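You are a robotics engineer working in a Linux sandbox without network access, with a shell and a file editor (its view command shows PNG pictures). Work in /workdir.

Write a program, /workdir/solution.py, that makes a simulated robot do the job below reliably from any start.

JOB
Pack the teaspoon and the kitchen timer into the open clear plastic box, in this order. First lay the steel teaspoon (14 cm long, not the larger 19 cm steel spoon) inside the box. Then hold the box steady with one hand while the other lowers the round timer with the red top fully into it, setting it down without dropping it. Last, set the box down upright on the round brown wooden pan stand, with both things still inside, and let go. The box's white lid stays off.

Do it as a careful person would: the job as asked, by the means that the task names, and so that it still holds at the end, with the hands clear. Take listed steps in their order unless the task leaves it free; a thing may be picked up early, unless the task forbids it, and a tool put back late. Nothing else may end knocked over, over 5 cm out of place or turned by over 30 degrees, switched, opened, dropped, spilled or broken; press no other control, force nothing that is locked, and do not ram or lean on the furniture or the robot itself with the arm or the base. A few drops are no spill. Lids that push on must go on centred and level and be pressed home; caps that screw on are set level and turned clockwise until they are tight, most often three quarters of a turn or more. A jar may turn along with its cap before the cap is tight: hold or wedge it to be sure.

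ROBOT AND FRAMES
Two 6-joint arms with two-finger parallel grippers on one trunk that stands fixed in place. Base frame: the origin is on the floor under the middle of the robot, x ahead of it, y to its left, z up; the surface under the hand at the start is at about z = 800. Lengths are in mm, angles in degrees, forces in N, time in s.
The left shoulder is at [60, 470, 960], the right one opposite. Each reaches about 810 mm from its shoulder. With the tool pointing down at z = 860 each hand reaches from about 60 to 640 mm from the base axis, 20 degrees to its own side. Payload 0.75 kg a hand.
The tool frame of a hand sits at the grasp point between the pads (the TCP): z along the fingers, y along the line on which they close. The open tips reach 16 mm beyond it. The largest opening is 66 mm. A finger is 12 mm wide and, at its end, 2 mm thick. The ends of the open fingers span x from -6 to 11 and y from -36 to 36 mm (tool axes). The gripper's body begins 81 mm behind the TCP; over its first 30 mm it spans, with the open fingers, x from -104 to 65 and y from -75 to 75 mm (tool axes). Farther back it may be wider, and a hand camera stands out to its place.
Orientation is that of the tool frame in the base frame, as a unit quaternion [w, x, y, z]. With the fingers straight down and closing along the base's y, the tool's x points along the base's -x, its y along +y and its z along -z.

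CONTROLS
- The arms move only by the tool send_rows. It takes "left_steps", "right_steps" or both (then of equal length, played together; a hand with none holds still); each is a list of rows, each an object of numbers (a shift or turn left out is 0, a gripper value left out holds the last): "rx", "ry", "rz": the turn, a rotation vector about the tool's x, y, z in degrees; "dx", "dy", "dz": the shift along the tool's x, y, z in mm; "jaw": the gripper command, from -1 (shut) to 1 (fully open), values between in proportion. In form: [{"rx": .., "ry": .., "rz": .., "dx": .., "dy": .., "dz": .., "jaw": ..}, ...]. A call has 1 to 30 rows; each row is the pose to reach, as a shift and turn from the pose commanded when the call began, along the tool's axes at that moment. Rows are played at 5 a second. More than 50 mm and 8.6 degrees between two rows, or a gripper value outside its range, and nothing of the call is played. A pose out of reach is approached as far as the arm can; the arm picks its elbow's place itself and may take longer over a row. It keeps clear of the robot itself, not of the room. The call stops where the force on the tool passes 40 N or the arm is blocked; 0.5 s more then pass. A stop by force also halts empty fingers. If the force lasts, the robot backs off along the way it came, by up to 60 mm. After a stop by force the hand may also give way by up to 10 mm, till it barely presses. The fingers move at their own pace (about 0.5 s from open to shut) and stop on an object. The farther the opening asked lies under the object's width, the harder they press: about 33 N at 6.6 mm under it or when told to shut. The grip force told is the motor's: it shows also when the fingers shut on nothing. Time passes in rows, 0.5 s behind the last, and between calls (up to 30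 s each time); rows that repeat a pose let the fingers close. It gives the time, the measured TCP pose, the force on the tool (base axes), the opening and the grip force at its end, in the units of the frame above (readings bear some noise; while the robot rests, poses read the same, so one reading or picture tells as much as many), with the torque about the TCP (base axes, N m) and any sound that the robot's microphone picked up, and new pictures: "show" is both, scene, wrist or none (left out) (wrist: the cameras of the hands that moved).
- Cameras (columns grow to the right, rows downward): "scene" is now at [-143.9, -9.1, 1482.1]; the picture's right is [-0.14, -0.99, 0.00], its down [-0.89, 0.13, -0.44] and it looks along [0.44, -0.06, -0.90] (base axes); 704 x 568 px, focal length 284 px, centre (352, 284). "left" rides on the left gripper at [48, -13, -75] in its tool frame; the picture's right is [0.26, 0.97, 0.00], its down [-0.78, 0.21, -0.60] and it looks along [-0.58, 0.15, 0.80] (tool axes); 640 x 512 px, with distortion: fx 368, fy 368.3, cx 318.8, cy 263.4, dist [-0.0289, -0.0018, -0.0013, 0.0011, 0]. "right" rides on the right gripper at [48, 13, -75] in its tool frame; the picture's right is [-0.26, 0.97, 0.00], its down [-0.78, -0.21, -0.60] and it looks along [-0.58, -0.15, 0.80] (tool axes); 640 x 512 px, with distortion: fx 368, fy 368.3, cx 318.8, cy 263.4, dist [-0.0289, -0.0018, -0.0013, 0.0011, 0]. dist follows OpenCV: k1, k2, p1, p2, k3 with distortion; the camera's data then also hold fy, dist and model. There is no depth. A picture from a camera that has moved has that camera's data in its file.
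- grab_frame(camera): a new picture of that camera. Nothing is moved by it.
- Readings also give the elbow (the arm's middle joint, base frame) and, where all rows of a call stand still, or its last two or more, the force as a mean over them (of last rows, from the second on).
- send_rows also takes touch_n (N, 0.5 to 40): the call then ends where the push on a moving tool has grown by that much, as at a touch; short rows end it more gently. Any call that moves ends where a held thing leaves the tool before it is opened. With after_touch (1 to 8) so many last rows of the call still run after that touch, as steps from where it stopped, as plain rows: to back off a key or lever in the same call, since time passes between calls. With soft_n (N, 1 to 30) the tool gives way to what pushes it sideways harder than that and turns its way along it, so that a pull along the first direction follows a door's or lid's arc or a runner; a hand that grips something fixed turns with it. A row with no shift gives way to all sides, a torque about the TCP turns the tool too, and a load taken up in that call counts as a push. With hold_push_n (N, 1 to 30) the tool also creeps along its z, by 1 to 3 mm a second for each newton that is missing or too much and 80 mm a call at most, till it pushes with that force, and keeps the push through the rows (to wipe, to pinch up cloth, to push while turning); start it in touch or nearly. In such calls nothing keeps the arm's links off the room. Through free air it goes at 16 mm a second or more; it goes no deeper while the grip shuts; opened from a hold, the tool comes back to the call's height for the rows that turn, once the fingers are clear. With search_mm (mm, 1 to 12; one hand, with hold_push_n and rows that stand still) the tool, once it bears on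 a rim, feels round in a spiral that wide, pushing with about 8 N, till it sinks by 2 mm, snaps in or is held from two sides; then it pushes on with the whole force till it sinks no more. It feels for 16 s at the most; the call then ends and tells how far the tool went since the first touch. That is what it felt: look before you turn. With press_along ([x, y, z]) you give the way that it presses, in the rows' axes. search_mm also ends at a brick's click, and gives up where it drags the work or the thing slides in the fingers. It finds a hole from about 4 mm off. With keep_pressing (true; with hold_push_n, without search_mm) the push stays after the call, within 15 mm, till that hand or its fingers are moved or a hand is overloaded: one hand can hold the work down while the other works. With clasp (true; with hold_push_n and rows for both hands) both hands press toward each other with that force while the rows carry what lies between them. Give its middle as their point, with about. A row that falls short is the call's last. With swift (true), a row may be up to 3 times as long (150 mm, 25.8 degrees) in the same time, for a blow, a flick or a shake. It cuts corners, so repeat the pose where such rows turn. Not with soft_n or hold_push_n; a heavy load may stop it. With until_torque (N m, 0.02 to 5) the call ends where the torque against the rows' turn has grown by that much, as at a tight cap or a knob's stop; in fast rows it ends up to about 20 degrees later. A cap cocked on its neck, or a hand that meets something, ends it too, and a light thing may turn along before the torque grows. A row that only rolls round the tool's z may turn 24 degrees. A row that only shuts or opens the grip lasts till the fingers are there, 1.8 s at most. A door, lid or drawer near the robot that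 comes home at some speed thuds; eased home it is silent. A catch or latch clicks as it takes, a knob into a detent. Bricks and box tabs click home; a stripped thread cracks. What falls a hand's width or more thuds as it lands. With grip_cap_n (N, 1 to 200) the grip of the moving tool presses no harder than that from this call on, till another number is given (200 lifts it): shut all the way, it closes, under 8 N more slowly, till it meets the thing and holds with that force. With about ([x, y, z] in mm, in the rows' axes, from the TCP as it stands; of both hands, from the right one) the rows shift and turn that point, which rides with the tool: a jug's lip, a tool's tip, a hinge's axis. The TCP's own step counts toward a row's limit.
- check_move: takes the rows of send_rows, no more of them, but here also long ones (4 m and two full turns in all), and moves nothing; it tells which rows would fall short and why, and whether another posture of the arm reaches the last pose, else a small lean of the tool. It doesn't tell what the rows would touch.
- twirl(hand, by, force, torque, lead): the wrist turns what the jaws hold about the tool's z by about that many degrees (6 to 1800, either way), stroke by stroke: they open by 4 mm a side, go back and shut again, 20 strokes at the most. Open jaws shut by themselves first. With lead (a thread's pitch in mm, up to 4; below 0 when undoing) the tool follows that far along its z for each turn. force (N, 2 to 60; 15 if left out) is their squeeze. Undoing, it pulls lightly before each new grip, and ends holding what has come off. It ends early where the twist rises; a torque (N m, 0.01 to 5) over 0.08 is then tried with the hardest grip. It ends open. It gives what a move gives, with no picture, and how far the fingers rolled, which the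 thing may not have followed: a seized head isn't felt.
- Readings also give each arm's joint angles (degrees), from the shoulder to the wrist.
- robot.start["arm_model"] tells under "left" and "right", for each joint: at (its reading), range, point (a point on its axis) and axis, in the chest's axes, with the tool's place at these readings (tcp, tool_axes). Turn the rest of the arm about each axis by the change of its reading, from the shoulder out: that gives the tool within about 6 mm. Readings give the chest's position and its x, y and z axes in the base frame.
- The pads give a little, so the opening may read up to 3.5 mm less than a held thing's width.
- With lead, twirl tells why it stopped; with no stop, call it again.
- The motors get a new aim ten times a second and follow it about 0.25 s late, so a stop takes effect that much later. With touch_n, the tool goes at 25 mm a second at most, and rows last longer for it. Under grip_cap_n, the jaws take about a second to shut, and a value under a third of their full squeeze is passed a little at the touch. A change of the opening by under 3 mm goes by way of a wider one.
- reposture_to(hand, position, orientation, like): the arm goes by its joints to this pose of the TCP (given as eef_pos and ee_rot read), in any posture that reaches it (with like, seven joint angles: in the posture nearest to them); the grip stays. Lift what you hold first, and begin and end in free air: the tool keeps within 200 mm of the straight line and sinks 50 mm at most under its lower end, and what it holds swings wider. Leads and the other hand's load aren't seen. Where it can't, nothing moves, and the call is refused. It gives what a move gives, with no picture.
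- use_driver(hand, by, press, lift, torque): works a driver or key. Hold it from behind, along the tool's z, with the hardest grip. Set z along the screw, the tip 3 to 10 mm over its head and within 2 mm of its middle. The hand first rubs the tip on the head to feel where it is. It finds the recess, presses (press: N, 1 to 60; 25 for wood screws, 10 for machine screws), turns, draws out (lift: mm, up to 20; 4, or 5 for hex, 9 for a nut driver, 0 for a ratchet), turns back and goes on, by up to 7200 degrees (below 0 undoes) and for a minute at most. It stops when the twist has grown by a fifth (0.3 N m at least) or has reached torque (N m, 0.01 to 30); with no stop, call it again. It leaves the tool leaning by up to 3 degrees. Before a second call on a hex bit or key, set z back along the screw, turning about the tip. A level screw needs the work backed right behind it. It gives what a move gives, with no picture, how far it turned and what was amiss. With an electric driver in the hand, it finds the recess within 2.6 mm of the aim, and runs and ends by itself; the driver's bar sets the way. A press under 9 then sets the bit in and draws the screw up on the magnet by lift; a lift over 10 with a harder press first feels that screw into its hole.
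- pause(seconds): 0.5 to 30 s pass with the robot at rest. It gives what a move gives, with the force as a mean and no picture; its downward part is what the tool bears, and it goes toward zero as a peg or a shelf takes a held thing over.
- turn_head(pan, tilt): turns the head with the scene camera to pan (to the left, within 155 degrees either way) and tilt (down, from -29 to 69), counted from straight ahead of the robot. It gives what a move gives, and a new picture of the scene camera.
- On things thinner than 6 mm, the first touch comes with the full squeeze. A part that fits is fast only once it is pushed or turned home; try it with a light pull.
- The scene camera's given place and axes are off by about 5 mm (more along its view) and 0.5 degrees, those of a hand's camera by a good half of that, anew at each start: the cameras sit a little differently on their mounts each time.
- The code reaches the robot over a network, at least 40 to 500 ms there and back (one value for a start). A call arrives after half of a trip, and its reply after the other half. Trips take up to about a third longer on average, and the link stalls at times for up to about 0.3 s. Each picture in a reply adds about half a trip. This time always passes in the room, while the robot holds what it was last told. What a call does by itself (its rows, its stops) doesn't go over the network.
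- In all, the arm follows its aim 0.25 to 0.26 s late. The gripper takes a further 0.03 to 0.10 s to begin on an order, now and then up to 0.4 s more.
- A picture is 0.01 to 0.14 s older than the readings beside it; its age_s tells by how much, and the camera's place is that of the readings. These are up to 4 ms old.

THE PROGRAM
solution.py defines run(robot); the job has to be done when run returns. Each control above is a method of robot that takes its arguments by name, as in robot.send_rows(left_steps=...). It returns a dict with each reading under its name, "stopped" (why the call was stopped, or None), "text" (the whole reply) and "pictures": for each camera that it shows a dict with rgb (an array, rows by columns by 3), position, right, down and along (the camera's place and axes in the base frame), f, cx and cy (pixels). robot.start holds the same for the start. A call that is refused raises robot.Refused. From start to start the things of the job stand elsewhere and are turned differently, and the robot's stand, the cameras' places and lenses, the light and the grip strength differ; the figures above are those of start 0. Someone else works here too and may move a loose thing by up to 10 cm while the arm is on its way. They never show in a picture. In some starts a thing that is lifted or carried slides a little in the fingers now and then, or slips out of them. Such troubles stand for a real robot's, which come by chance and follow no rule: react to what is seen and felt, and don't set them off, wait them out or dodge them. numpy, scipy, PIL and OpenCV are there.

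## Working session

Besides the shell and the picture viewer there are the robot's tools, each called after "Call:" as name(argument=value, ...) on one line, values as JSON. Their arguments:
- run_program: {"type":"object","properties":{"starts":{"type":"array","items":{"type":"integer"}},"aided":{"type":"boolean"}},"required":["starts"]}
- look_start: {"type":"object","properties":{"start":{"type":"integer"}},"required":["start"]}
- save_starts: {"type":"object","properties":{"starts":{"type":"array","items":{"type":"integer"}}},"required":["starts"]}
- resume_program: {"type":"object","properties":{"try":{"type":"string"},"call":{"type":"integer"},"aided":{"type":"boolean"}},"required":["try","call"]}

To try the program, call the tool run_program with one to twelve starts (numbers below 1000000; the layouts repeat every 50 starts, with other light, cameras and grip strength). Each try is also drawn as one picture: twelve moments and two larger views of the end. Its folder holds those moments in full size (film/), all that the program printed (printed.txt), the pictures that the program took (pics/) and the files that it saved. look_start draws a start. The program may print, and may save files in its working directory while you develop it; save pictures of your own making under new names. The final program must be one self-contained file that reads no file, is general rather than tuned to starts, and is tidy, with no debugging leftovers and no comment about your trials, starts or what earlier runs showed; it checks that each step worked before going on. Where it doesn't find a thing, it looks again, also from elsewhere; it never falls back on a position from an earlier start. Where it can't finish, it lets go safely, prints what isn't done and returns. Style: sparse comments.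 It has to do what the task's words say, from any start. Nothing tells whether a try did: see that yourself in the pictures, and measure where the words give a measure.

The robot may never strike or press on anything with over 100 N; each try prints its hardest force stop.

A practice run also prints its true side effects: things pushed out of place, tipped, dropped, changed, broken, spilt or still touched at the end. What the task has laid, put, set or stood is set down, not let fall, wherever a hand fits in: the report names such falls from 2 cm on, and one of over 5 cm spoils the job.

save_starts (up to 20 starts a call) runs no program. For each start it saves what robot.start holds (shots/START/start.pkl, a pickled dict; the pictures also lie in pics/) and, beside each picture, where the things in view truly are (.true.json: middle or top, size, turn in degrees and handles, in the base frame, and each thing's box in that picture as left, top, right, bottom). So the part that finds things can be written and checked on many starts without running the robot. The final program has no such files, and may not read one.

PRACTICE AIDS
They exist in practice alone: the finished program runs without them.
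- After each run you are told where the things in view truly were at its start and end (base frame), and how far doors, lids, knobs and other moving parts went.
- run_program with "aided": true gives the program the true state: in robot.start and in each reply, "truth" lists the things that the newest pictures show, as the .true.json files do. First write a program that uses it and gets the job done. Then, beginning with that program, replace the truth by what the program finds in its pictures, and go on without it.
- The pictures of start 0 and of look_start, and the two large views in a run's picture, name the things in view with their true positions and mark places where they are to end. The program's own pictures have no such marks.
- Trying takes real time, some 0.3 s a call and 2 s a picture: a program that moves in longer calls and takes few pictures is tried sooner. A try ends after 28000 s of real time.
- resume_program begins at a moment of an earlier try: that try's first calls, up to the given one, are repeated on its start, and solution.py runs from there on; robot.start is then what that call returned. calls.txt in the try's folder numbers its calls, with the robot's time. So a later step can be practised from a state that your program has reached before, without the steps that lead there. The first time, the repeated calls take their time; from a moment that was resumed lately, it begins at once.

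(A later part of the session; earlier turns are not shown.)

```bash
cd /workdir && wc -l src/*.py dev/*.py && cat src/a_see.py
```

```text
  409 src/a_see.py
  249 src/b_arm.py
   21 dev/an3.py
   45 dev/calbox.py
   47 dev/calfing.py
   57 dev/caltimer.py
   22 dev/e1.py
   18 dev/e2.py
   18 dev/e3.py
   60 dev/e4.py
   30 dev/geo.py
   22 dev/kin.py
   28 dev/lag.py
   12 dev/layouts.py
   17 dev/mont.py
   13 dev/plot.py
   41 dev/rec.py
   10 dev/tscene.py
   13 dev/tspoon.py
   47 dev/xlib.py
 1179 total
"""Pack the teaspoon and the kitchen timer into the clear box and set the box on the pan stand.

Lengths are in mm, angles in degrees; poses are 4 x 4 matrices in the base frame.
"""
from collections import namedtuple

import cv2
import numpy as np
from numpy.linalg import inv, norm
from scipy.ndimage import map_coordinates
from scipy.spatial.transform import Rotation

COUNTER = 800.0
BOX_HALF = np.array([81.0, 45.0])
BOX_HEIGHT = 61.0
TIMER_RADIUS = 31.0
TIMER_HEIGHT = 61.0
STAND_RADIUS = 72.0
STAND_HEIGHT = 13.0
TIPS = np.array([4.0, 0.0, 15.7])


# ---------------------------------------------------------------- geometry

def shift(x=0.0, y=0.0, z=0.0):
    pose = np.eye(4)
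    pose[:3, 3] = x, y, z
    return pose


def turn(x=0.0, y=0.0, z=0.0):
    pose = np.eye(4)
    pose[:3, :3] = Rotation.from_rotvec([x, y, z], degrees=True).as_matrix()
    return pose


def standing(x, y, yaw=0.0, z=COUNTER):
    return shift(x, y, z) @ turn(z=yaw)


def apply(pose, points):
    return np.asarray(points, float) @ pose[:3, :3].T + pose[:3, 3]


def rotvec(pose):
    return Rotation.from_matrix(pose[:3, :3]).as_rotvec(degrees=True)


def nudged(pose, twist):
    """The pose shifted by twist[:3] and turned about its own origin by twist[3:], in base axes."""
    place = pose[:3, 3]
    return shift(*(place + twist[:3])) @ turn(*twist[3:]) @ shift(*-place) @ pose


def twist_to(start, goal):
    return np.r_[goal[:3, 3] - start[:3, 3], rotvec(goal @ inv(start))]


def xy(pose):
    return pose[:2, 3].copy()


def yaw_of(pose):
    return np.degrees(np.arctan2(pose[1, 0], pose[0, 0]))


def tilt_of(pose):
    return np.degrees(np.arccos(np.clip(pose[2, 2], -1, 1)))


def wrap(angle, period=360.0):
    return (angle + period / 2) % period - period / 2


def unit(vectors):
    return vectors / np.maximum(norm(vectors, axis=-1, keepdims=True), 1e-9)


def grid(xs, ys):
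    return np.stack(np.meshgrid(xs, ys, indexing="ij"), -1).reshape(-1, 2).astype(float)


def at_height(places, z):
    return np.concatenate([places, np.full(places.shape[:-1] + (1,), float(z))], -1)


def ring(half_x, half_y, radius, z):
    """A rounded rectangle, anticlockwise from above."""
    arcs = []
    for quarter, signs in enumerate(((1, 1), (-1, 1), (-1, -1), (1, -1))):
        angles = np.radians(90 * quarter + np.linspace(0, 90, 16))
        corner = np.multiply(signs, (half_x - radius, half_y - radius))
        arcs.append(corner + radius * np.c_[np.cos(angles), np.sin(angles)])
    return at_height(np.vstack(arcs), z)


def circle(radius, z):
    return ring(radius, radius, radius, z)


def resample(loop, count):
    """Evenly spaced points on a closed polyline, and the tangents there."""
    steps = np.roll(loop, -1, 0) - loop
    lengths = norm(steps, axis=1)
    ends = np.cumsum(lengths)
    along = (np.arange(count) + 0.5) * ends[-1] / count
    k = np.searchsorted(ends, along)
    return loop[k] + steps[k] * (1 - (ends[k] - along) / lengths[k])[:, None], unit(steps[k])


def silhouette(points, eye):
    """The points that bound a convex solid as seen from eye, anticlockwise."""
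    back = unit(eye - points.mean(0))
    across = unit(np.cross(back, np.eye(3)[np.argmin(abs(back))]))
    rays = (points - eye) @ np.c_[across, np.cross(back, across), -back]
    flat = (1000 * rays[:, :2] / rays[:, 2:]).astype(np.float32)
    return points[cv2.convexHull(flat, returnPoints=False)[:, 0]]


# ---------------------------------------------------------------- the things' shapes
# An outline runs with the side that is stronger in the shape's picture layer on its left.

Shape = namedtuple("Shape", "name layer outline")
LAYERS = {"light": (0.3, 0.4, 0.3), "steel": (-0.3, 1.3, 0), "red": (1, -0.5, -0.5), "brown": (2.5, 0.5, -2.2)}

BOX_SOLID = np.vstack([ring(*BOX_HALF, 25.5, BOX_HEIGHT), ring(*BOX_HALF, 25.5, BOX_HEIGHT - 1), ring(71, 35, 20, 0)])
BOX_MOUTH = ring(76, 40, 20.5, BOX_HEIGHT)
TIMER_TOP = np.vstack([circle(r, z) for r, z in ((31, 49.7), (31, 51), (28, 57.3), (20, TIMER_HEIGHT))])
TIMER_SOLID = np.vstack([TIMER_TOP, circle(TIMER_RADIUS, 0)])
SPOON_SIDE = np.array([
    (-70, 2.5, 4), (-68, 4, 3.5), (-65, 4.7, 3), (-50, 4.6, 1.7), (-35, 4.2, 1.5), (-20, 3.6, 3.5),
    (-5, 2.8, 6.5), (10, 2.1, 10), (20, 2.3, 12.5), (24, 3.1, 13), (28.5, 8.4, 13), (34.5, 12.2, 12.5),
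    (42, 14.4, 11.5), (50, 14.3, 11.2), (58, 12.2, 11.5), (64, 9.2, 12), (68, 6, 12.5), (70, 3, 12.8)])
SPOON_EDGE = np.vstack([SPOON_SIDE * (1, -1, 1), SPOON_SIDE[::-1]])
SPOON_POINTS, SPOON_TANGENTS = resample(SPOON_EDGE, 80)
SPOON_SPINE = SPOON_POINTS * (0.97, 0.4, 1)
SPOON_SURROUND = SPOON_POINTS + 11 * np.cross(SPOON_TANGENTS, (0, 0, 1))
FINGER_EDGES = np.array([
    [(14.9, 14.8, -14), (9, 1.8, 15.7)], [(8, 0, 15.7), (0, 0, 15.7)], [(-1, 0, 15.7), (-18.7, 4.8, -34)]])
FINGER_PARTS = (
    np.array([(9, 0, 16), (9, 2, 16), (-1, 0, 16), (-24, 6, -48), (-24, 26, -48), (20, 26, -40), (18, 5, -30)]),
    np.array([(x, y, z) for y in (4, 28) for x, z in ((24, -42), (29, -52), (10, -35), (0, -60))]))


def box_outline(eye, count):
    outer = resample(silhouette(BOX_SOLID, eye), count)
    points, tangents = resample(BOX_MOUTH[::-1], count // 2)
    facing = np.einsum("ij,ij->i", np.cross(tangents, (0, 0, 1)), eye - points) > -15
    return np.vstack([outer[0], points[facing]]), np.vstack([outer[1], tangents[facing]])


BOX = Shape("box", "light", box_outline)
SPOON = Shape("teaspoon", "steel", lambda eye, count: resample(SPOON_EDGE if eye[2] > 0 else SPOON_EDGE[::-1], count))
TIMER = Shape("timer", "red", lambda eye, count: resample(silhouette(TIMER_TOP, eye), count))
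STAND = Shape("pan stand", "brown", lambda eye, count: resample(circle(STAND_RADIUS - 1, STAND_HEIGHT), count))


# ---------------------------------------------------------------- seeing

class View:
    """A picture with its camera's model."""

    def __init__(self, picture):
        self.rgb = np.asarray(picture["rgb"], np.float32)
        self.focal = np.array([picture["f"], picture.get("fy", picture["f"])])
        self.centre = np.array([picture["cx"], picture["cy"]])
        self.dist = np.asarray(picture.get("dist", np.zeros(5)), float)
        self.pose = shift(*picture["position"])
        axes = np.c_[picture["right"], picture["down"], picture["along"]]
        self.pose[:3, :3] = Rotation.from_matrix(axes).as_matrix()
        self.clear = np.zeros(self.rgb.shape[:2], np.uint8)
        self.clear[4:-4, 4:-4] = 1
        self.layers = {}

    def project(self, points, pose=None):
        local = apply(inv(self.pose if pose is None else pose), points)
        x, y = np.moveaxis(local[..., :2] / np.maximum(local[..., 2:], 1.0), -1, 0)
        k1, k2, p1, p2, k3 = self.dist
        r2 = np.minimum(x * x + y * y, 2.0)
        gain = 1 + r2 * (k1 + r2 * (k2 + r2 * k3)) + 2 * (p1 * y + p2 * x).clip(-0.05, 0.05)
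        return np.stack([x * gain + p2 * r2, y * gain + p1 * r2], -1) * self.focal + self.centre

    def ground(self, pixel, z):
        ray = self.pose[:3, :3] @ np.r_[(pixel - self.centre) / self.focal, 1]
        return (self.pose[:3, 3] + ray * (z - self.pose[2, 3]) / ray[2])[:2]

    def scale(self, pose):
        """Pixels to the millimetre at a thing."""
        return self.focal[0] / max(apply(inv(self.pose) @ pose, (0, 0, 25))[2], 60.0)

    def hide(self, solid, margin=7):
        hull = cv2.convexHull(self.project(solid).clip(-2e4, 2e4).round().astype(np.int32))
        cv2.fillConvexPoly(self.clear, hull, 0)
        cv2.polylines(self.clear, [hull], True, 0, 2 * margin)

    def layer(self, kind, blur):
        key = kind, round(blur, 1)
        if key not in self.layers:
            self.layers[key] = np.maximum(cv2.GaussianBlur(self.rgb @ np.float32(LAYERS[kind]), (0, 0), key[1]), 0)
        return self.layers[key]

    def trace(self, points, tangents, pose=None):
        """Pixels of outline points, and the normals there toward the weaker side."""
        pixels = self.project(points, pose)
        along = unit(self.project(points + 0.05 * tangents, pose) - pixels)
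        return pixels, np.stack([-along[..., 1], along[..., 0]], -1)


def nearest(image, pixels):
    index = (pixels + 0.5).astype(np.int32)
    return image[index[..., 1].clip(0, image.shape[0] - 1), index[..., 0].clip(0, image.shape[1] - 1)]


def sample(image, pixels):
    return map_coordinates(image, [pixels[..., 1], pixels[..., 0]], order=1, mode="nearest")


def contrast(inside, outside):
    return (inside - outside) / ((inside + outside) / 2 + 20)


def outline_at(shape, pose, camera, count):
    points, tangents = shape.outline(apply(inv(pose), camera[:3, 3]), count)
    return apply(pose, points), tangents @ pose[:3, :3].T


def find_edges(image, pixels, normals, reach, least=0.05):
    """For each pixel, how far along its normal the image steps down, and whether it does at all."""
    offsets = np.arange(-reach - 0.25, reach + 0.3, 0.25)
    line = pixels[:, None] + normals[:, None] * offsets[:, None]
    inside, outside = sample(image, line - normals[:, None]), sample(image, line + normals[:, None])
    step, strength = inside - outside, contrast(inside, outside)[:, 1:-1]
    peak = (step[:, 1:-1] >= step[:, :-2]) & (step[:, 1:-1] >= step[:, 2:]) & (strength > least)
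    merit = peak * np.sqrt(abs(strength)) * np.exp(-0.5 * (offsets[1:-1] / reach) ** 2)
    return offsets[1:-1][merit.argmax(1)], peak.any(1)


def search(view, shape, poses, shifts, step):
    """For each pose, its best shift by how well the outline then lies on the picture's edges; best first."""
    ranked = []
    for pose in poses:
        gap = max(1.2, round(0.7 * step * view.scale(poses[0])))
        image = view.layer(shape.layer, max(0.7, gap / 2.5))
        points, tangents = outline_at(shape, pose, view.pose, 72)
        normals = view.trace(points, tangents)[1] * gap
        pixels = view.project(points + shifts[:, None])
        inward = 0.2 if shape is SPOON else 1.0
        merit = contrast(nearest(image, pixels - inward * normals), nearest(image, pixels + (2 - inward) * normals))
        seen = nearest(view.clear, pixels + normals) & nearest(view.clear, pixels - normals)
        scores = (np.tanh(merit / 0.25) * seen).sum(1) / (seen.sum(1) + 0.2 * len(points))
        ranked.append((scores.max(), shift(*shifts[scores.argmax()]) @ pose))
    return sorted(ranked, key=lambda entry: -entry[0])


Fit = namedtuple("Fit", "pose match seen camera_twist camera_information")
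ON_COUNTER = (30, 30, 0.3, 0.1, 0.1, 20)


def fit(view, shape, guess, spread=ON_COUNTER, camera_cov=None, reach=4.0):
    """Lay a shape's outline on the picture's edges. The camera's pose gives way too, by camera_cov."""
    prior = np.zeros((12, 12))
    prior[:6, :6] = np.diag(1.0 / np.square(spread))
    prior[6:, 6:] = 1e6 * np.eye(6) if camera_cov is None else inv(camera_cov)
    state = np.zeros(12)
    scale = view.scale(guess)
    tolerance = max(1.0, 0.7 * scale)
    image = view.layer(shape.layer, np.clip(0.6 * scale, 0.6, 1.4) + 0.6 * (shape is STAND))
    for share in (1, 1, 0.7, 0.7, 0.5, 0.5, 0.3, 0.3, 0, 0, 0):
        window = max(share * reach * scale, 1.8 * tolerance)
        pose, camera = nudged(guess, state[:6]), nudged(view.pose, state[6:])
        points, tangents = outline_at(shape, pose, camera, 220)
        pixels, normals = view.trace(points, tangents, camera)
        error, found = find_edges(image, pixels, normals, window)
        seen = (nearest(view.clear, pixels) & nearest(view.clear, pixels + normals * (error * found)[:, None])) > 0
        slope = np.stack([((view.project(points + 0.1 * axis, camera) - pixels) * normals).sum(1) * 10
                          for axis in np.eye(3)], 1)
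        jacobian = np.c_[slope, np.radians(np.cross(points - pose[:3, 3], slope)),
                         -slope, -np.radians(np.cross(points - camera[:3, 3], slope))]
        weight = (seen & found) / (1 + (2.5 * error / window) ** 2) / (0.9 * window) ** 2
        information = jacobian.T @ (jacobian * weight[:, None]) + prior
        state += np.linalg.solve(information, jacobian.T @ (weight * error) - prior @ state)
    match = (seen & found & (abs(error) <= tolerance)).sum() / max(seen.sum(), 20)
    return Fit(nudged(guess, state[:6]), match, seen.mean(), state[6:], inv(inv(information)[6:, 6:]))


def locate(view, shape, guess, within, turn_within=0.0, spread=ON_COUNTER, camera_cov=None):
    """The best fit of a shape near a guessed pose."""
    step = 3.0 if shape is SPOON else 4.0
    span = step * np.arange(-(within // step), within // step + 1)
    turns = 4.0 * np.arange(-(turn_within // 4), turn_within // 4 + 1)
    poses = [nudged(guess, np.r_[0, 0, 0, 0, 0, angle]) for angle in turns]
    ranked = search(view, shape, poses, at_height(grid(span, span), 0), step)
    fits = [fit(view, shape, pose, spread, camera_cov, 1.5 * step) for _, pose in ranked[:3]]
    return max(fits, key=lambda result: result.match)


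# ---------------------------------------------------------------- finding things in the head camera's picture

WORK_AREA = (170, 660), (-520, 520)


def scan(view, shape, likely, yaws, step, bonus=lambda pose: 0.0):
    """Fits of a shape at the most promising of the places that likely() admits, best first."""
    places = grid(*(np.arange(low, high, step) for low, high in WORK_AREA))
    places = places[likely(places)]
    tiles = (places / 100).round() * 100
    ranked = []
    for tile in np.unique(tiles, axis=0):
        shifts = at_height(places[(tiles == tile).all(1)] - tile, 0)
        ranked += search(view, shape, [standing(*tile, yaw) for yaw in yaws], shifts, step)[:4]
    ranked.sort(key=lambda entry: -entry[0] - bonus(entry[1]))
    fits = [(score, fit(view, shape, pose, reach=1.5 * step)) for score, pose in ranked[:10]]
    fits.sort(key=lambda entry: -entry[0] - entry[1].match - bonus(entry[1].pose))
    return [result for _, result in fits]


def level_at(view, kind, points, blur=1.0):
    return sample(view.layer(kind, blur), view.project(points))


def counter_level(view):
    return np.median(level_at(view, "light", at_height(grid(range(280, 480, 10), range(-400, 400, 10)), COUNTER)))


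def disc(radius):
    return cv2.getStructuringElement(cv2.MORPH_ELLIPSE, (2 * radius + 1, 2 * radius + 1))


def find_box(view):
    dark = counter_level(view)
    body = cv2.erode(view.layer("light", 1.0), disc(2))

    def likely(places):
        return nearest(body, view.project(at_height(places, COUNTER + 35))) > 1.2 * dark + 5

    for result in scan(view, BOX, likely, range(0, 180, 10), 6.0):
        wall = np.median(level_at(view, "light", apply(result.pose, ring(62, 27, 15, 45))))
        if result.match > 0.55 and 1.2 * dark < wall < 3.2 * dark + 45:
            return result
    return None


def find_spoon(view, ruled_out=()):
    steel = view.layer("steel", 0.8)
    ground = cv2.medianBlur(steel.clip(0, 255).astype(np.uint8), 21).astype(np.float32)
    glint = np.tanh(contrast(steel, ground) / 0.35)
    ridge = cv2.dilate(glint, disc(1))
    busy = np.maximum(abs(glint), (2 * contrast(steel, counter_level(view)) - 0.7).clip(0, 1))

    def likely(places):
        return nearest(ridge, view.project(at_height(places, COUNTER + 8))) > 0.35

    def stands_out(pose):
        """High where steel fills the outline and the counter round it, also past its ends, is bare."""
        inside = sample(glint, view.project(apply(pose, SPOON_SPINE))).mean()
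        return 2 * (inside - 2 * sample(busy, view.project(apply(pose, SPOON_SURROUND))).mean())

    for result in scan(view, SPOON, likely, range(0, 360, 6), 3.5, stands_out):
        fresh = all(norm(xy(result.pose) - place) > 40 for place in ruled_out)
        if fresh and result.match > 0.55 and stands_out(result.pose) > 0.2:
            return result
    return None


def red_patches(view):
    """Middle pixel and area of each bright red patch, largest first."""
    red = view.layer("red", 0.8)
    mask = ((red > 45) & (red > 0.85 * view.layer("light", 0.8))).astype(np.uint8)
    _, _, stats, middles = cv2.connectedComponentsWithStats(mask)
    return sorted(zip(middles[1:], stats[1:, cv2.CC_STAT_AREA]), key=lambda patch: -patch[1])


def in_work_area(place):
    return all(low < value < high for value, (low, high) in zip(place, WORK_AREA))


def find_timer(view):
    for middle, area in red_patches(view)[:8]:
        guess = standing(*view.ground(middle, COUNTER + 55))
        if in_work_area(xy(guess)) and 900 < area / view.scale(guess) ** 2 < 5000:
            result = locate(view, TIMER, guess, 12)
            if result.match > 0.6:
                return result
    return None


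def find_stand(view):
    brown = view.layer("brown", 4.0)
    dark = counter_level(view)
    typical = np.median(sample(brown, view.project(at_height(grid(range(280, 480, 20), range(-400, 400, 20)), COUNTER))))

    def likely(places):
        return nearest(brown, view.project(at_height(places, COUNTER + STAND_HEIGHT))) > typical + 6

    for result in scan(view, STAND, likely, [0], 6.0):
        face = level_at(view, "light", apply(result.pose, np.vstack([circle(r, STAND_HEIGHT) for r in (20, 40, 58)])))
        low, middle, high = np.percentile(face, (25, 50, 75))
        if result.match > 0.55 and middle < 2.2 * dark + 15 and high - low < 0.35 * middle:
            return result
    return None


def find_counter_edge(view):
    """The x at which the dark counter begins, behind the reddish floor and cupboard fronts."""
    xs = np.arange(170, 340, 2.0)
    points = at_height(grid(xs, np.arange(-250, 250, 5)), COUNTER)
    warmth = level_at(view, "red", points) / (level_at(view, "light", points) + 20)
    warmth = np.median(warmth.reshape(len(xs), -1), axis=1)
    return xs[np.flatnonzero(warmth >= (warmth.max() + warmth[-15:].mean()) / 2)[-1]] + 15
```

```bash
cd /workdir && cat src/b_arm.py && cat dev/e4.py dev/rec.py && ls runs/006_start4
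```

```text
# ---------------------------------------------------------------- the arms

OFFSET_SPREAD = np.array([1.0, 0.8, 1.2, 2.2, 2.2, 2.6])  # of the joints' true angles about their readings
REACH = 596.0  # from the shoulder to the wrist, with the elbow still a little bent
OPEN = 66.0
TRAVEL_HEIGHT = COUNTER + 90


class Setback(Exception):
    """A step did not work."""


def tips_at(place, z, yaw, lean=0.0):
    """The hand's pose with its fingertips at a place. At yaw 0 the fingers close along y and the camera
    is on the robot's side; a positive lean tips the hand away from the camera's side."""
    return standing(*place, yaw, z) @ turn(y=180 + lean) @ shift(*-TIPS)


class Arm:
    """One arm. Its pose is the reading, corrected by what the hand's camera has seen."""

    def __init__(self, robot, side):
        self.robot, self.side = robot, side
        start = robot.start
        model = start["arm_model"][side]
        chest = shift(*start["chest position"])
        chest[:3, :3] = np.transpose(start["chest axes"])
        self.used = norm(model["axis"], axis=1) > 0.5
        self.home = np.array(model["at"])[self.used]
        self.limits = np.array(model["range"])[self.used]
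        self.pivots = apply(chest, model["point"])[self.used]
        self.axes = unit(np.array(model["axis"]) @ chest[:3, :3].T)[self.used]
        tool = shift(*model["tcp"])
        tool[:3, :3] = Rotation.from_matrix(np.transpose(model["tool_axes"])).as_matrix()
        self.home_pose = chest @ tool
        self.shoulder = self.pivots[1]
        self.wrist = apply(inv(self.home_pose), self.pivots[4])
        self.outward = np.sign(self.shoulder[1])
        self.offset = np.zeros(6)
        self.offset_cov = np.diag(OFFSET_SPREAD ** 2)
        self.read(start)
        self.aim = self.angles + self.lag(self.angles)[0]
        self.seen_from = self.angles
        self.given_mount = inv(self.pose) @ View(start["pictures"][side]).pose
        self.mount = self.given_mount

    def read(self, reply):
        self.angles = np.array(reply[f"{self.side}_joint angles"])[self.used]
        self.width = reply[f"{self.side}_width"]

    @property
    def pose(self):
        return self.forward(self.angles + self.offset)[0]

    @property
    def tips(self):
        return apply(self.pose, TIPS)

    def forward(self, angles, point=(0, 0, 0)):
        """The tool's pose, and the Jacobian at a point of the tool."""
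        turns = Rotation.from_rotvec(self.axes * (angles - self.home)[:, None], degrees=True).as_matrix()
        chain, axes, pivots = np.eye(4), [], []
        for axis, pivot, matrix in zip(self.axes, self.pivots, turns):
            axes.append(chain[:3, :3] @ axis)
            pivots.append(apply(chain, pivot))
            joint = shift(*(pivot - matrix @ pivot))
            joint[:3, :3] = matrix
            chain = chain @ joint
        pose = chain @ self.home_pose
        return pose, np.c_[np.radians(np.cross(axes, apply(pose, point) - pivots)), axes].T

    def inverse(self, goal, angles):
        for _ in range(30):
            pose, jacobian = self.forward(angles)
            error = twist_to(pose, goal)
            if abs(error).max() < 0.02:
                return angles, True
            step = np.linalg.solve(jacobian.T @ jacobian + 1e-3 * np.eye(6), jacobian.T @ error)
            angles = angles + step / max(1, abs(step).max() / 20)
        return angles, False

    def stretch(self, goal):
        return norm(apply(goal, self.wrist) - self.shoulder)

    def within_reach(self, goal):
        """The pose, drawn toward the shoulder as far as need be."""
        wrist = apply(goal, self.wrist) - self.shoulder
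        excess = norm(wrist[:2]) - np.sqrt((REACH - 4) ** 2 - wrist[2] ** 2)
        return shift(*(-max(excess, 0) * unit(wrist[:2]))) @ goal

    def posture(self, goal):
        """Joint angles for a pose, elbow up and wrist unflipped; None if there are none."""
        if not 190 < self.stretch(goal) < REACH:
            return None
        bearings = [apply(pose, self.wrist) - self.shoulder for pose in (self.home_pose, goal)]
        swing = np.degrees(np.angle(complex(*bearings[1][:2]) / complex(*bearings[0][:2])))
        seed = np.array([self.home[0] + swing * self.axes[0, 2], 25, 85, 0, 70, 0])
        pose, jacobian = self.forward(seed)
        seed[5] = yaw_of(inv(pose) @ goal) * (jacobian[3:, 5] @ pose[:3, 2])
        angles, reached = self.inverse(goal, seed)
        angles[5] = wrap(angles[5])
        inside = (angles > self.limits[:, 0] + 6).all() and (angles < self.limits[:, 1] - 6).all()
        return angles if reached and inside and angles[4] > 12 else None

    def reaches(self, *goals):
        return all(self.posture(goal) is not None for goal in goals)

    def move(self, goal, opening=None, pace=35.0, pressing=False):
        """Go straight to a pose, by at most pace mm a row."""
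        begin, end = self.angles + self.offset, self.posture(goal)
        if end is None:
            raise Setback(f"the {self.side} hand cannot reach there")
        start, way = self.tips, apply(goal, TIPS) - self.tips
        count = int(np.ceil(1.25 * max(norm(way) / pace, abs(end - begin).max() / 7, 0.1)))
        path = []
        for share in np.arange(1, count + 1) / count:
            share -= np.sin(2 * np.pi * share) / (8 * np.pi)
            between = begin + share * (end - begin)
            pose = self.forward(between)[0]
            angles, reached = self.inverse(shift(*(start + share * way - apply(pose, TIPS))) @ pose, between)
            path.append((angles if reached and angles[2] > 15 else between) - self.offset)
        self.play(path + path[-1:], opening, pressing)

    def move_by(self, x=0.0, y=0.0, z=0.0, **options):
        self.move(shift(x, y, z) @ self.pose, **options)

    def travel(self, goal, opening=None, pace=40.0):
        """Rise clear of the things on the counter, then go to a pose."""
        if self.tips[2] < TRAVEL_HEIGHT - 12:
            self.move(self.within_reach(shift(z=TRAVEL_HEIGHT - self.tips[2]) @ self.pose), pace=20)
        self.move(goal, opening, pace)

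    def trim(self, goal, tolerance=1.0):
        """Take out what is left of a sideways error with the waist and the wrist, which stick least."""
        for _ in range(3):
            error = np.r_[(apply(goal, TIPS) - self.tips)[:2], rotvec(goal @ inv(self.pose))[2]]
            if norm(error[:2]) < tolerance or norm(error[:2]) > 12:
                return
            jacobian = self.forward(self.angles + self.offset, TIPS)[1][[0, 1, 5]] * (1, 0, 0, 0, 1, 1)
            step = np.linalg.solve(jacobian.T @ jacobian + 0.3 * np.eye(6), jacobian.T @ error)
            self.play([self.angles + 0.8 * step] * 2)

    def set_opening(self, opening, rows=3):
        self.send([self.aim] * rows, opening)

    def lag(self, angles):
        """How far each joint hangs under its aim, and how far friction keeps it behind."""
        load = (self.stretch(self.forward(angles)[0]) - 360) / 200
        return (np.array([0, -0.15 - 0.75 * load, 0.2, 0, -0.7, 0]),
                np.array([0.13, max(0.75 + 0.4 * load, 0.5), 0.45, 0.1, 0.15, 0.2]))

    def play(self, path, opening=None, pressing=False):
        """Follow a path of joint readings, leading each joint by its lag."""
        before = anchor = self.angles
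        sag, friction = self.lag(before)
        lead = (self.aim - before - sag) / friction
        aims = []
        for angles in path:
            moving = abs(angles - anchor) > 0.07
            lead = np.where(moving, np.sign(angles - anchor), lead.clip(-1, 1))
            anchor = np.where(moving, angles, anchor)
            sag, friction = self.lag(angles)
            aims.append(angles + sag + lead * friction)
        self.send(aims, opening)
        if not pressing:
            gone = self.angles - (path[-5] if len(path) > 4 else before)
            lead = np.where(gone * lead > 0.25, lead, ((self.aim - self.angles - sag) / friction).clip(-1, 1))
            self.aim = self.angles + sag + lead * friction

    def send(self, aims, opening):
        poses = [self.forward(self.aim)[0]]
        for aim in aims:
            step = twist_to(poses[-1], self.forward(aim)[0])
            parts = 1 + int(max(norm(step[:3]) / 47, norm(step[3:]) / 8))
            poses += [self.forward(angles)[0] for angles in np.linspace(self.aim, aim, parts + 1)[1:]]
            self.aim = aim
        jaw = {} if opening is None else {"jaw": float(np.clip(2 * opening / OPEN - 1, -1, 1))}
        for first in range(0, len(poses) - 1, 21):
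            steps = [twist_to(np.eye(4), inv(poses[first]) @ pose) for pose in poses[first + 1:first + 22]]
            rows = [dict(zip(("dx", "dy", "dz", "rx", "ry", "rz"), step.tolist()), **jaw) for step in steps]
            reply = self.robot.send_rows(**{f"{self.side}_steps": rows})
            self.read(reply)
            if reply["stopped"] or "out of reach" in reply["text"]:
                self.aim = self.angles + self.lag(self.angles)[0]
                raise Setback(f"the {self.side} hand stopped: {reply['stopped'] or 'out of reach'}")

    def look(self):
        """A picture from the hand's camera, with the fingers masked."""
        view = View(self.robot.grab_frame(camera=self.side)["pictures"][self.side])
        view.pose = self.pose @ self.mount
        self.hide_fingers(view)
        kept = np.exp(-0.002 - norm(self.angles - self.seen_from) / 2500)
        self.offset_cov = kept * self.offset_cov + (1 - kept) * np.diag(OFFSET_SPREAD ** 2)
        self.seen_from = self.angles
        return view

    def hide_fingers(self, view, margin=7):
        for part in FINGER_PARTS:
            for side in (1, -1):
                view.hide(apply(self.pose, (part + (0, self.width / 2, 0)) * (1, side, 1)), margin)

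    def find_own_fingers(self):
        """Learn where the camera sits from the outline of the open fingers. True if they were clear to see."""
        view = self.look()
        image = view.layer("light", 1.0)
        points, tangents = [], []
        for side in (1, -1):
            for (start, end), count in zip(FINGER_EDGES, (14, 4, 14)):
                points.append((np.linspace(start, end, count + 2)[1:-1] + (0, self.width / 2, 0)) * (1, side, 1))
                tangents.append(np.tile(unit(start - end) * (side, 1, side), (count, 1)))
        points, tangents = np.vstack(points), np.vstack(tangents)
        normals = view.trace(points, tangents, self.given_mount)[1]
        shifts = np.mgrid[-10:11, -9:10, -15:16:1.5].reshape(3, -1).T
        pixels = view.project(points - shifts[:, None], self.given_mount)
        merit = contrast(nearest(image, pixels - 4 * normals), nearest(image, pixels + 4 * normals))
        mount = shift(*shifts[np.tanh(merit / 0.5).sum(1).argmax()]) @ self.given_mount
        for window in (8, 5, 3, 2, 2):
            pixels, normals = view.trace(points, tangents, mount)
            error, found = find_edges(image, pixels, normals, window)
            slope = np.stack([((view.project(points - 0.1 * axis, mount) - pixels) * normals).sum(1) * 10
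                              for axis in np.eye(3)], 1)
            weight = found / np.hypot(1, 2 * error / window)
            mount = shift(*np.linalg.lstsq(slope * weight[:, None], error * weight, rcond=None)[0]) @ mount
        clear = (found & (abs(error) < 1.5)).mean() > 0.7
        if clear:
            self.mount = mount
        return clear

    def spot(self, shape, guess, within, turn_within=0.0, view=None, least_match=0.6, least_seen=0.3):
        """The pose of a thing that stands near the guess, or None. Its known size and
        height also show how far the hand is off its readings."""
        view = view or self.look()
        jacobian = self.forward(self.angles + self.offset, self.mount[:3, 3])[1]
        camera_cov = jacobian @ self.offset_cov @ jacobian.T + 1e-4 * np.eye(6)
        result = locate(view, shape, guess, within, turn_within, camera_cov=camera_cov)
        if result.match < least_match or result.seen < least_seen:
            return None
        gain = self.offset_cov @ jacobian.T @ inv(camera_cov)
        offset = self.offset + gain @ result.camera_twist
        if norm(offset / OFFSET_SPREAD) > 6:
            return None
        from_camera = inv(nudged(view.pose, result.camera_twist)) @ result.pose
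        self.offset = offset
        self.offset_cov += gain @ (inv(result.camera_information) - camera_cov) @ gain.T
        view.pose = self.pose @ self.mount
        pose = view.pose @ from_camera
        return standing(*xy(pose), yaw_of(pose), guess[2, 3])


def viewpoint(arm, point, height, yaw, lean=0.0, above_middle=0.22):
    goal = tips_at((0, 0), height, yaw, lean)
    camera = goal @ arm.mount
    ray = camera[:3, 2] - above_middle * camera[:3, 1]
    seen = camera[:3, 3] + ray * (point[2] - camera[2, 3]) / ray[2]
    return arm.within_reach(shift(*(point - seen)[:2]) @ goal)

def wall_grip(quarter, along, flip, lean, roll=8, depth=25):
    out = BOX_HALF[(quarter + 1) % 2] - 6.6
    return turn(z=90 * quarter) @ shift(along, out, BOX_HEIGHT - depth) @ turn(x=-roll) @ turn(z=180 * flip) @ turn(y=180 + lean) @ shift(*-TIPS)

def run(robot):
    L,R=A=[Arm(robot,h) for h in ('left','right')]
    def sc(tag):
        v=View(robot.grab_frame(camera='scene')['pictures']['scene']); snap(v,'scene_'+tag); tru(tag+' w %.1f %.1f'%(L.width,R.width)); return v
    def park(a): a.travel(tips_at((300,350*a.outward),990,0),66)
    def mv(a,g,**k): a.move(g,**k); dbg('  move err',apply(a.pose,TIPS)-apply(g,TIPS),rotvec(a.pose@inv(g)))
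    def tr(a,g): n=len(_LOG); a.trim(g); dbg('  trim err',apply(a.pose,TIPS)-apply(g,TIPS),len(_LOG)-n)
    for a in A:
        a.move(tips_at((400,240*a.outward),1070,-15*a.outward,-50),66); dbg(a.side,a.find_own_fingers(),(a.mount-a.given_mount)[:3,3]); park(a)
    v=sc('start'); box=find_box(v).pose; spoon=find_spoon(v).pose; timer=find_timer(v).pose; stand=find_stand(v).pose
    box=standing(*xy(box),90+wrap(yaw_of(box)-90,180))
    G=wall_grip(0,0,0,-15); goal=standing(320,5,90)
    R.travel(viewpoint(R,apply(box,(0,0,40)),930,yaw_of(box),0)); box=R.spot(BOX,box,48,12)
    mv(R,shift(z=45)@box@G); box=R.spot(BOX,box,12,4)
    mv(R,box@G,opening=36,pace=12); R.set_opening(0); sc('boxgrip'); held=inv(R.pose)@box
    mv(R,shift(z=22)@R.pose,pace=10); sc('boxlift'); r=locate(R.look(),BOX,R.pose@held,8,4,spread=(5,5,5,6,6,5)); dbg('tilt',rotvec(r.pose@turn(z=-yaw_of(r.pose))))
    mv(R,shift(z=22)@goal@inv(held),pace=20); mv(R,goal@inv(held),pace=6,pressing=True); sc('boxdown'); R.set_opening(36); mv(R,shift(z=50)@R.pose,pace=15); park(R); sc('staged'); box=goal
    yaw=yaw_of(spoon)+180
    L.travel(viewpoint(L,apply(spoon,(0,0,5)),900,yaw)); spoon=L.spot(SPOON,spoon,48,12)
    mv(L,spoon@tips_at((28,0),40,180)); spoon=L.spot(SPOON,spoon,12,4)
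    g=spoon@tips_at((5,0),2,180); mv(L,shift(z=18)@g,opening=32); mv(L,g,pace=6,pressing=True); s2=L.spot(SPOON,spoon,6,0); spoon=spoon if s2 is None else s2
    dbg('tips in spoon',apply(inv(spoon),L.tips)); L.set_opening(0); held=inv(L.pose)@spoon; sc('spoongrip')
    mv(L,shift(z=30)@L.pose,pace=10); r=locate(L.look(),SPOON,L.pose@held,6,4,spread=(4,4,3,6,6,5)); held=inv(L.pose)@r.pose; sc('spoonlift')
    L.travel(viewpoint(L,apply(box,(50,0,61)),930,-90,0,.5),pace=25); box=L.spot(BOX,box,40,12,least_seen=.2)
    g=box@standing(0,0,12,2)@inv(held)
    mv(L,shift(y=55,z=75)@g); box=L.spot(BOX,box,8,0,least_seen=.1)
    g=box@standing(0,0,12,2)@inv(held)
    mv(L,shift(z=75)@g); mv(L,shift(z=63)@g); tr(L,g); sc('spoonover'); snap(L.look(),'over')
    mv(L,shift(z=25)@g,pace=10); tr(L,g); snap(L.look(),'half'); mv(L,g,pace=6,pressing=True); sc('spoondown'); snap(L.look(),'down')
    L.set_opening(16); mv(L,shift(z=85)@L.pose,pace=15); sc('spoonlaid')
    L.travel(viewpoint(L,apply(box,(0,0,40)),930,90,40),66); box=L.spot(BOX,box,24,8)
    G=wall_grip(2,-42,1,40)
    mv(L,shift(z=50)@box@G); box=L.spot(BOX,box,12,4)
    mv(L,box@G,opening=36,pace=12); L.set_opening(0); sc('hold'); bheld=inv(L.pose)@box; snap(L.look(),'hold')
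    R.travel(viewpoint(R,apply(box,(-45,0,40)),900,0)); rbox=R.spot(BOX,box,32,8,least_match=.4)
    R.travel(viewpoint(R,apply(timer,(0,0,55)),910,0)); timer=R.spot(TIMER,timer,48)
    mv(R,tips_at(xy(timer),870,0)); timer=R.spot(TIMER,timer,8); g=tips_at(xy(timer),822,0); tr(R,g)
    mv(R,tips_at(xy(timer),853,0),pace=8); tr(R,g); timer=R.spot(TIMER,timer,4); dbg('timer in hand',apply(inv(R.pose)@timer,(0,0,50))-TIPS)
    g=tips_at(xy(timer),822,0); mv(R,g,pace=8); sc('timerround'); R.set_opening(0); held=inv(R.pose)@timer; sc('timergrip')
    mv(R,shift(z=75)@R.pose,pace=12); r=locate(R.look(),TIMER,R.pose@held,4,0,spread=(4,4,4,4,4,1)); sc('timerlift')
    g=rbox@standing(-22,0,-90,8)@inv(held)
    mv(R,shift(z=65)@g,pace=20); tr(R,g); snap(R.look(),'over'); snap(L.look(),'lover'); sc('timerover')
    mv(R,shift(z=25)@g,pace=10); tr(R,g); mv(R,g,pace=6,pressing=True); sc('timerdown'); snap(R.look(),'down'); snap(L.look(),'ldown')
    R.set_opening(66); sc('timerfree'); mv(R,shift(z=55)@R.pose,pace=10); sc('timerleft'); snap(R.look(),'left'); park(R)
    mv(L,shift(z=28)@L.pose,pace=8); sc('fulllift'); snap(L.look(),'lift')
    g=standing(*xy(stand),90,813)@inv(bheld); mv(L,shift(z=15)@g,pace=20); sc('overstand'); snap(L.look(),'overstand'); mv(L,g,pace=5,pressing=True); sc('onstand')
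    L.set_opening(36); mv(L,shift(z=60)@L.pose,pace=12); sc('end'); snap(L.look(),'end')


import pickle as _pk, time as _tm, traceback as _tb
_LOG=[]; _TXT=open('log.txt','w'); _TRUTH={}
def dbg(*a):
    with np.printoptions(suppress=True,precision=1,linewidth=200): print(*a,file=_TXT,flush=True)
def _note(r):
    for t in r.get('truth') or []: _TRUTH[t['name']]=t
def tpose(n): t=_TRUTH[n]; return standing(*t['centre'][:2],t['yaw'])
class _Rec:
    def __init__(s,r): s._r=r; s.start=r.start; s.Refused=r.Refused; _note(r.start)
    def __getattr__(s,n):
        def f(**k):
            r=getattr(s._r,n)(**k); _LOG.append((n,k,r)); _note(r)
            ex=[l for l in r['text'].split('\n') if l!='taken' and not l.startswith(('left_','right_','chest','head pan','time','left joints allow','right joints allow'))]
            if ex or r.get('stopped'): dbg('  #%d'%len(_LOG),n,r.get('stopped'),ex)
            return r
        return f
_run=run
def run(robot):
    try: _run(_Rec(robot))
    except Exception: dbg(_tb.format_exc()); raise
    finally: _pk.dump((robot.start,_LOG),open('log.pkl','wb')); _TXT.flush()
_locate=locate; _NV=[0]
def snap(view,name,marks=()):
    im=(255*(view.rgb[...,::-1]/255)**.8).astype(np.uint8).copy()
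    cv2.drawContours(im,cv2.findContours(view.clear,cv2.RETR_LIST,cv2.CHAIN_APPROX_SIMPLE)[0],-1,(140,60,0),1)
    for P,c in marks:
        for p in P: cv2.circle(im,tuple(p.clip(-99,9999).round().astype(int).tolist()),1,c,-1)
    _NV[0]+=1; cv2.imwrite('v%03d_%d_%s.jpg'%(_NV[0],len(_LOG),name.replace(' ','')),im)
def locate(view,shape,guess,*a,**k):
    r=_locate(view,shape,guess,*a,**k); cam=nudged(view.pose,r.camera_twist)
    snap(view,shape.name,[(view.project(outline_at(shape,guess,view.pose,50)[0]),(0,200,255)),(view.project(outline_at(shape,r.pose,cam,120)[0],cam),(0,255,0))])
    dbg('  v%03d #%d %s m%.2f s%.2f'%(_NV[0],len(_LOG),shape.name,r.match,r.seen),'d',twist_to(guess,r.pose),'cam',r.camera_twist)
    return r
def tru(tag=''):
    o='TRUTH #%d %s'%(len(_LOG),tag)
    for n in ('food box','teaspoon','kitchen timer'):
        t=_TRUTH.get(n)
        if t: o+=' | %s %s y%d t%d'%(n[-5:],[int(v) for v in t['centre']],t['yaw'],t['tilt'])
    dbg(o,_TRUTH.get('dial',{}).get('now',''))
calls.txt
film
film.png
log.pkl
log.txt
pics
printed.txt
solution.py
v001_7_scene_start.jpg
v002_7_timer.jpg
v003_9_box.jpg
v004_11_box.jpg
v005_14_scene_boxgrip.jpg
v006_16_scene_boxlift.jpg
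v007_17_box.jpg
v008_20_scene_boxdown.jpg
v009_24_scene_staged.jpg
v010_26_teaspoon.jpg
v011_28_teaspoon.jpg
v012_31_teaspoon.jpg
v013_33_scene_spoongrip.jpg
v014_35_teaspoon.jpg
v015_36_scene_spoonlift.jpg
v016_39_box.jpg
v017_41_box.jpg
```

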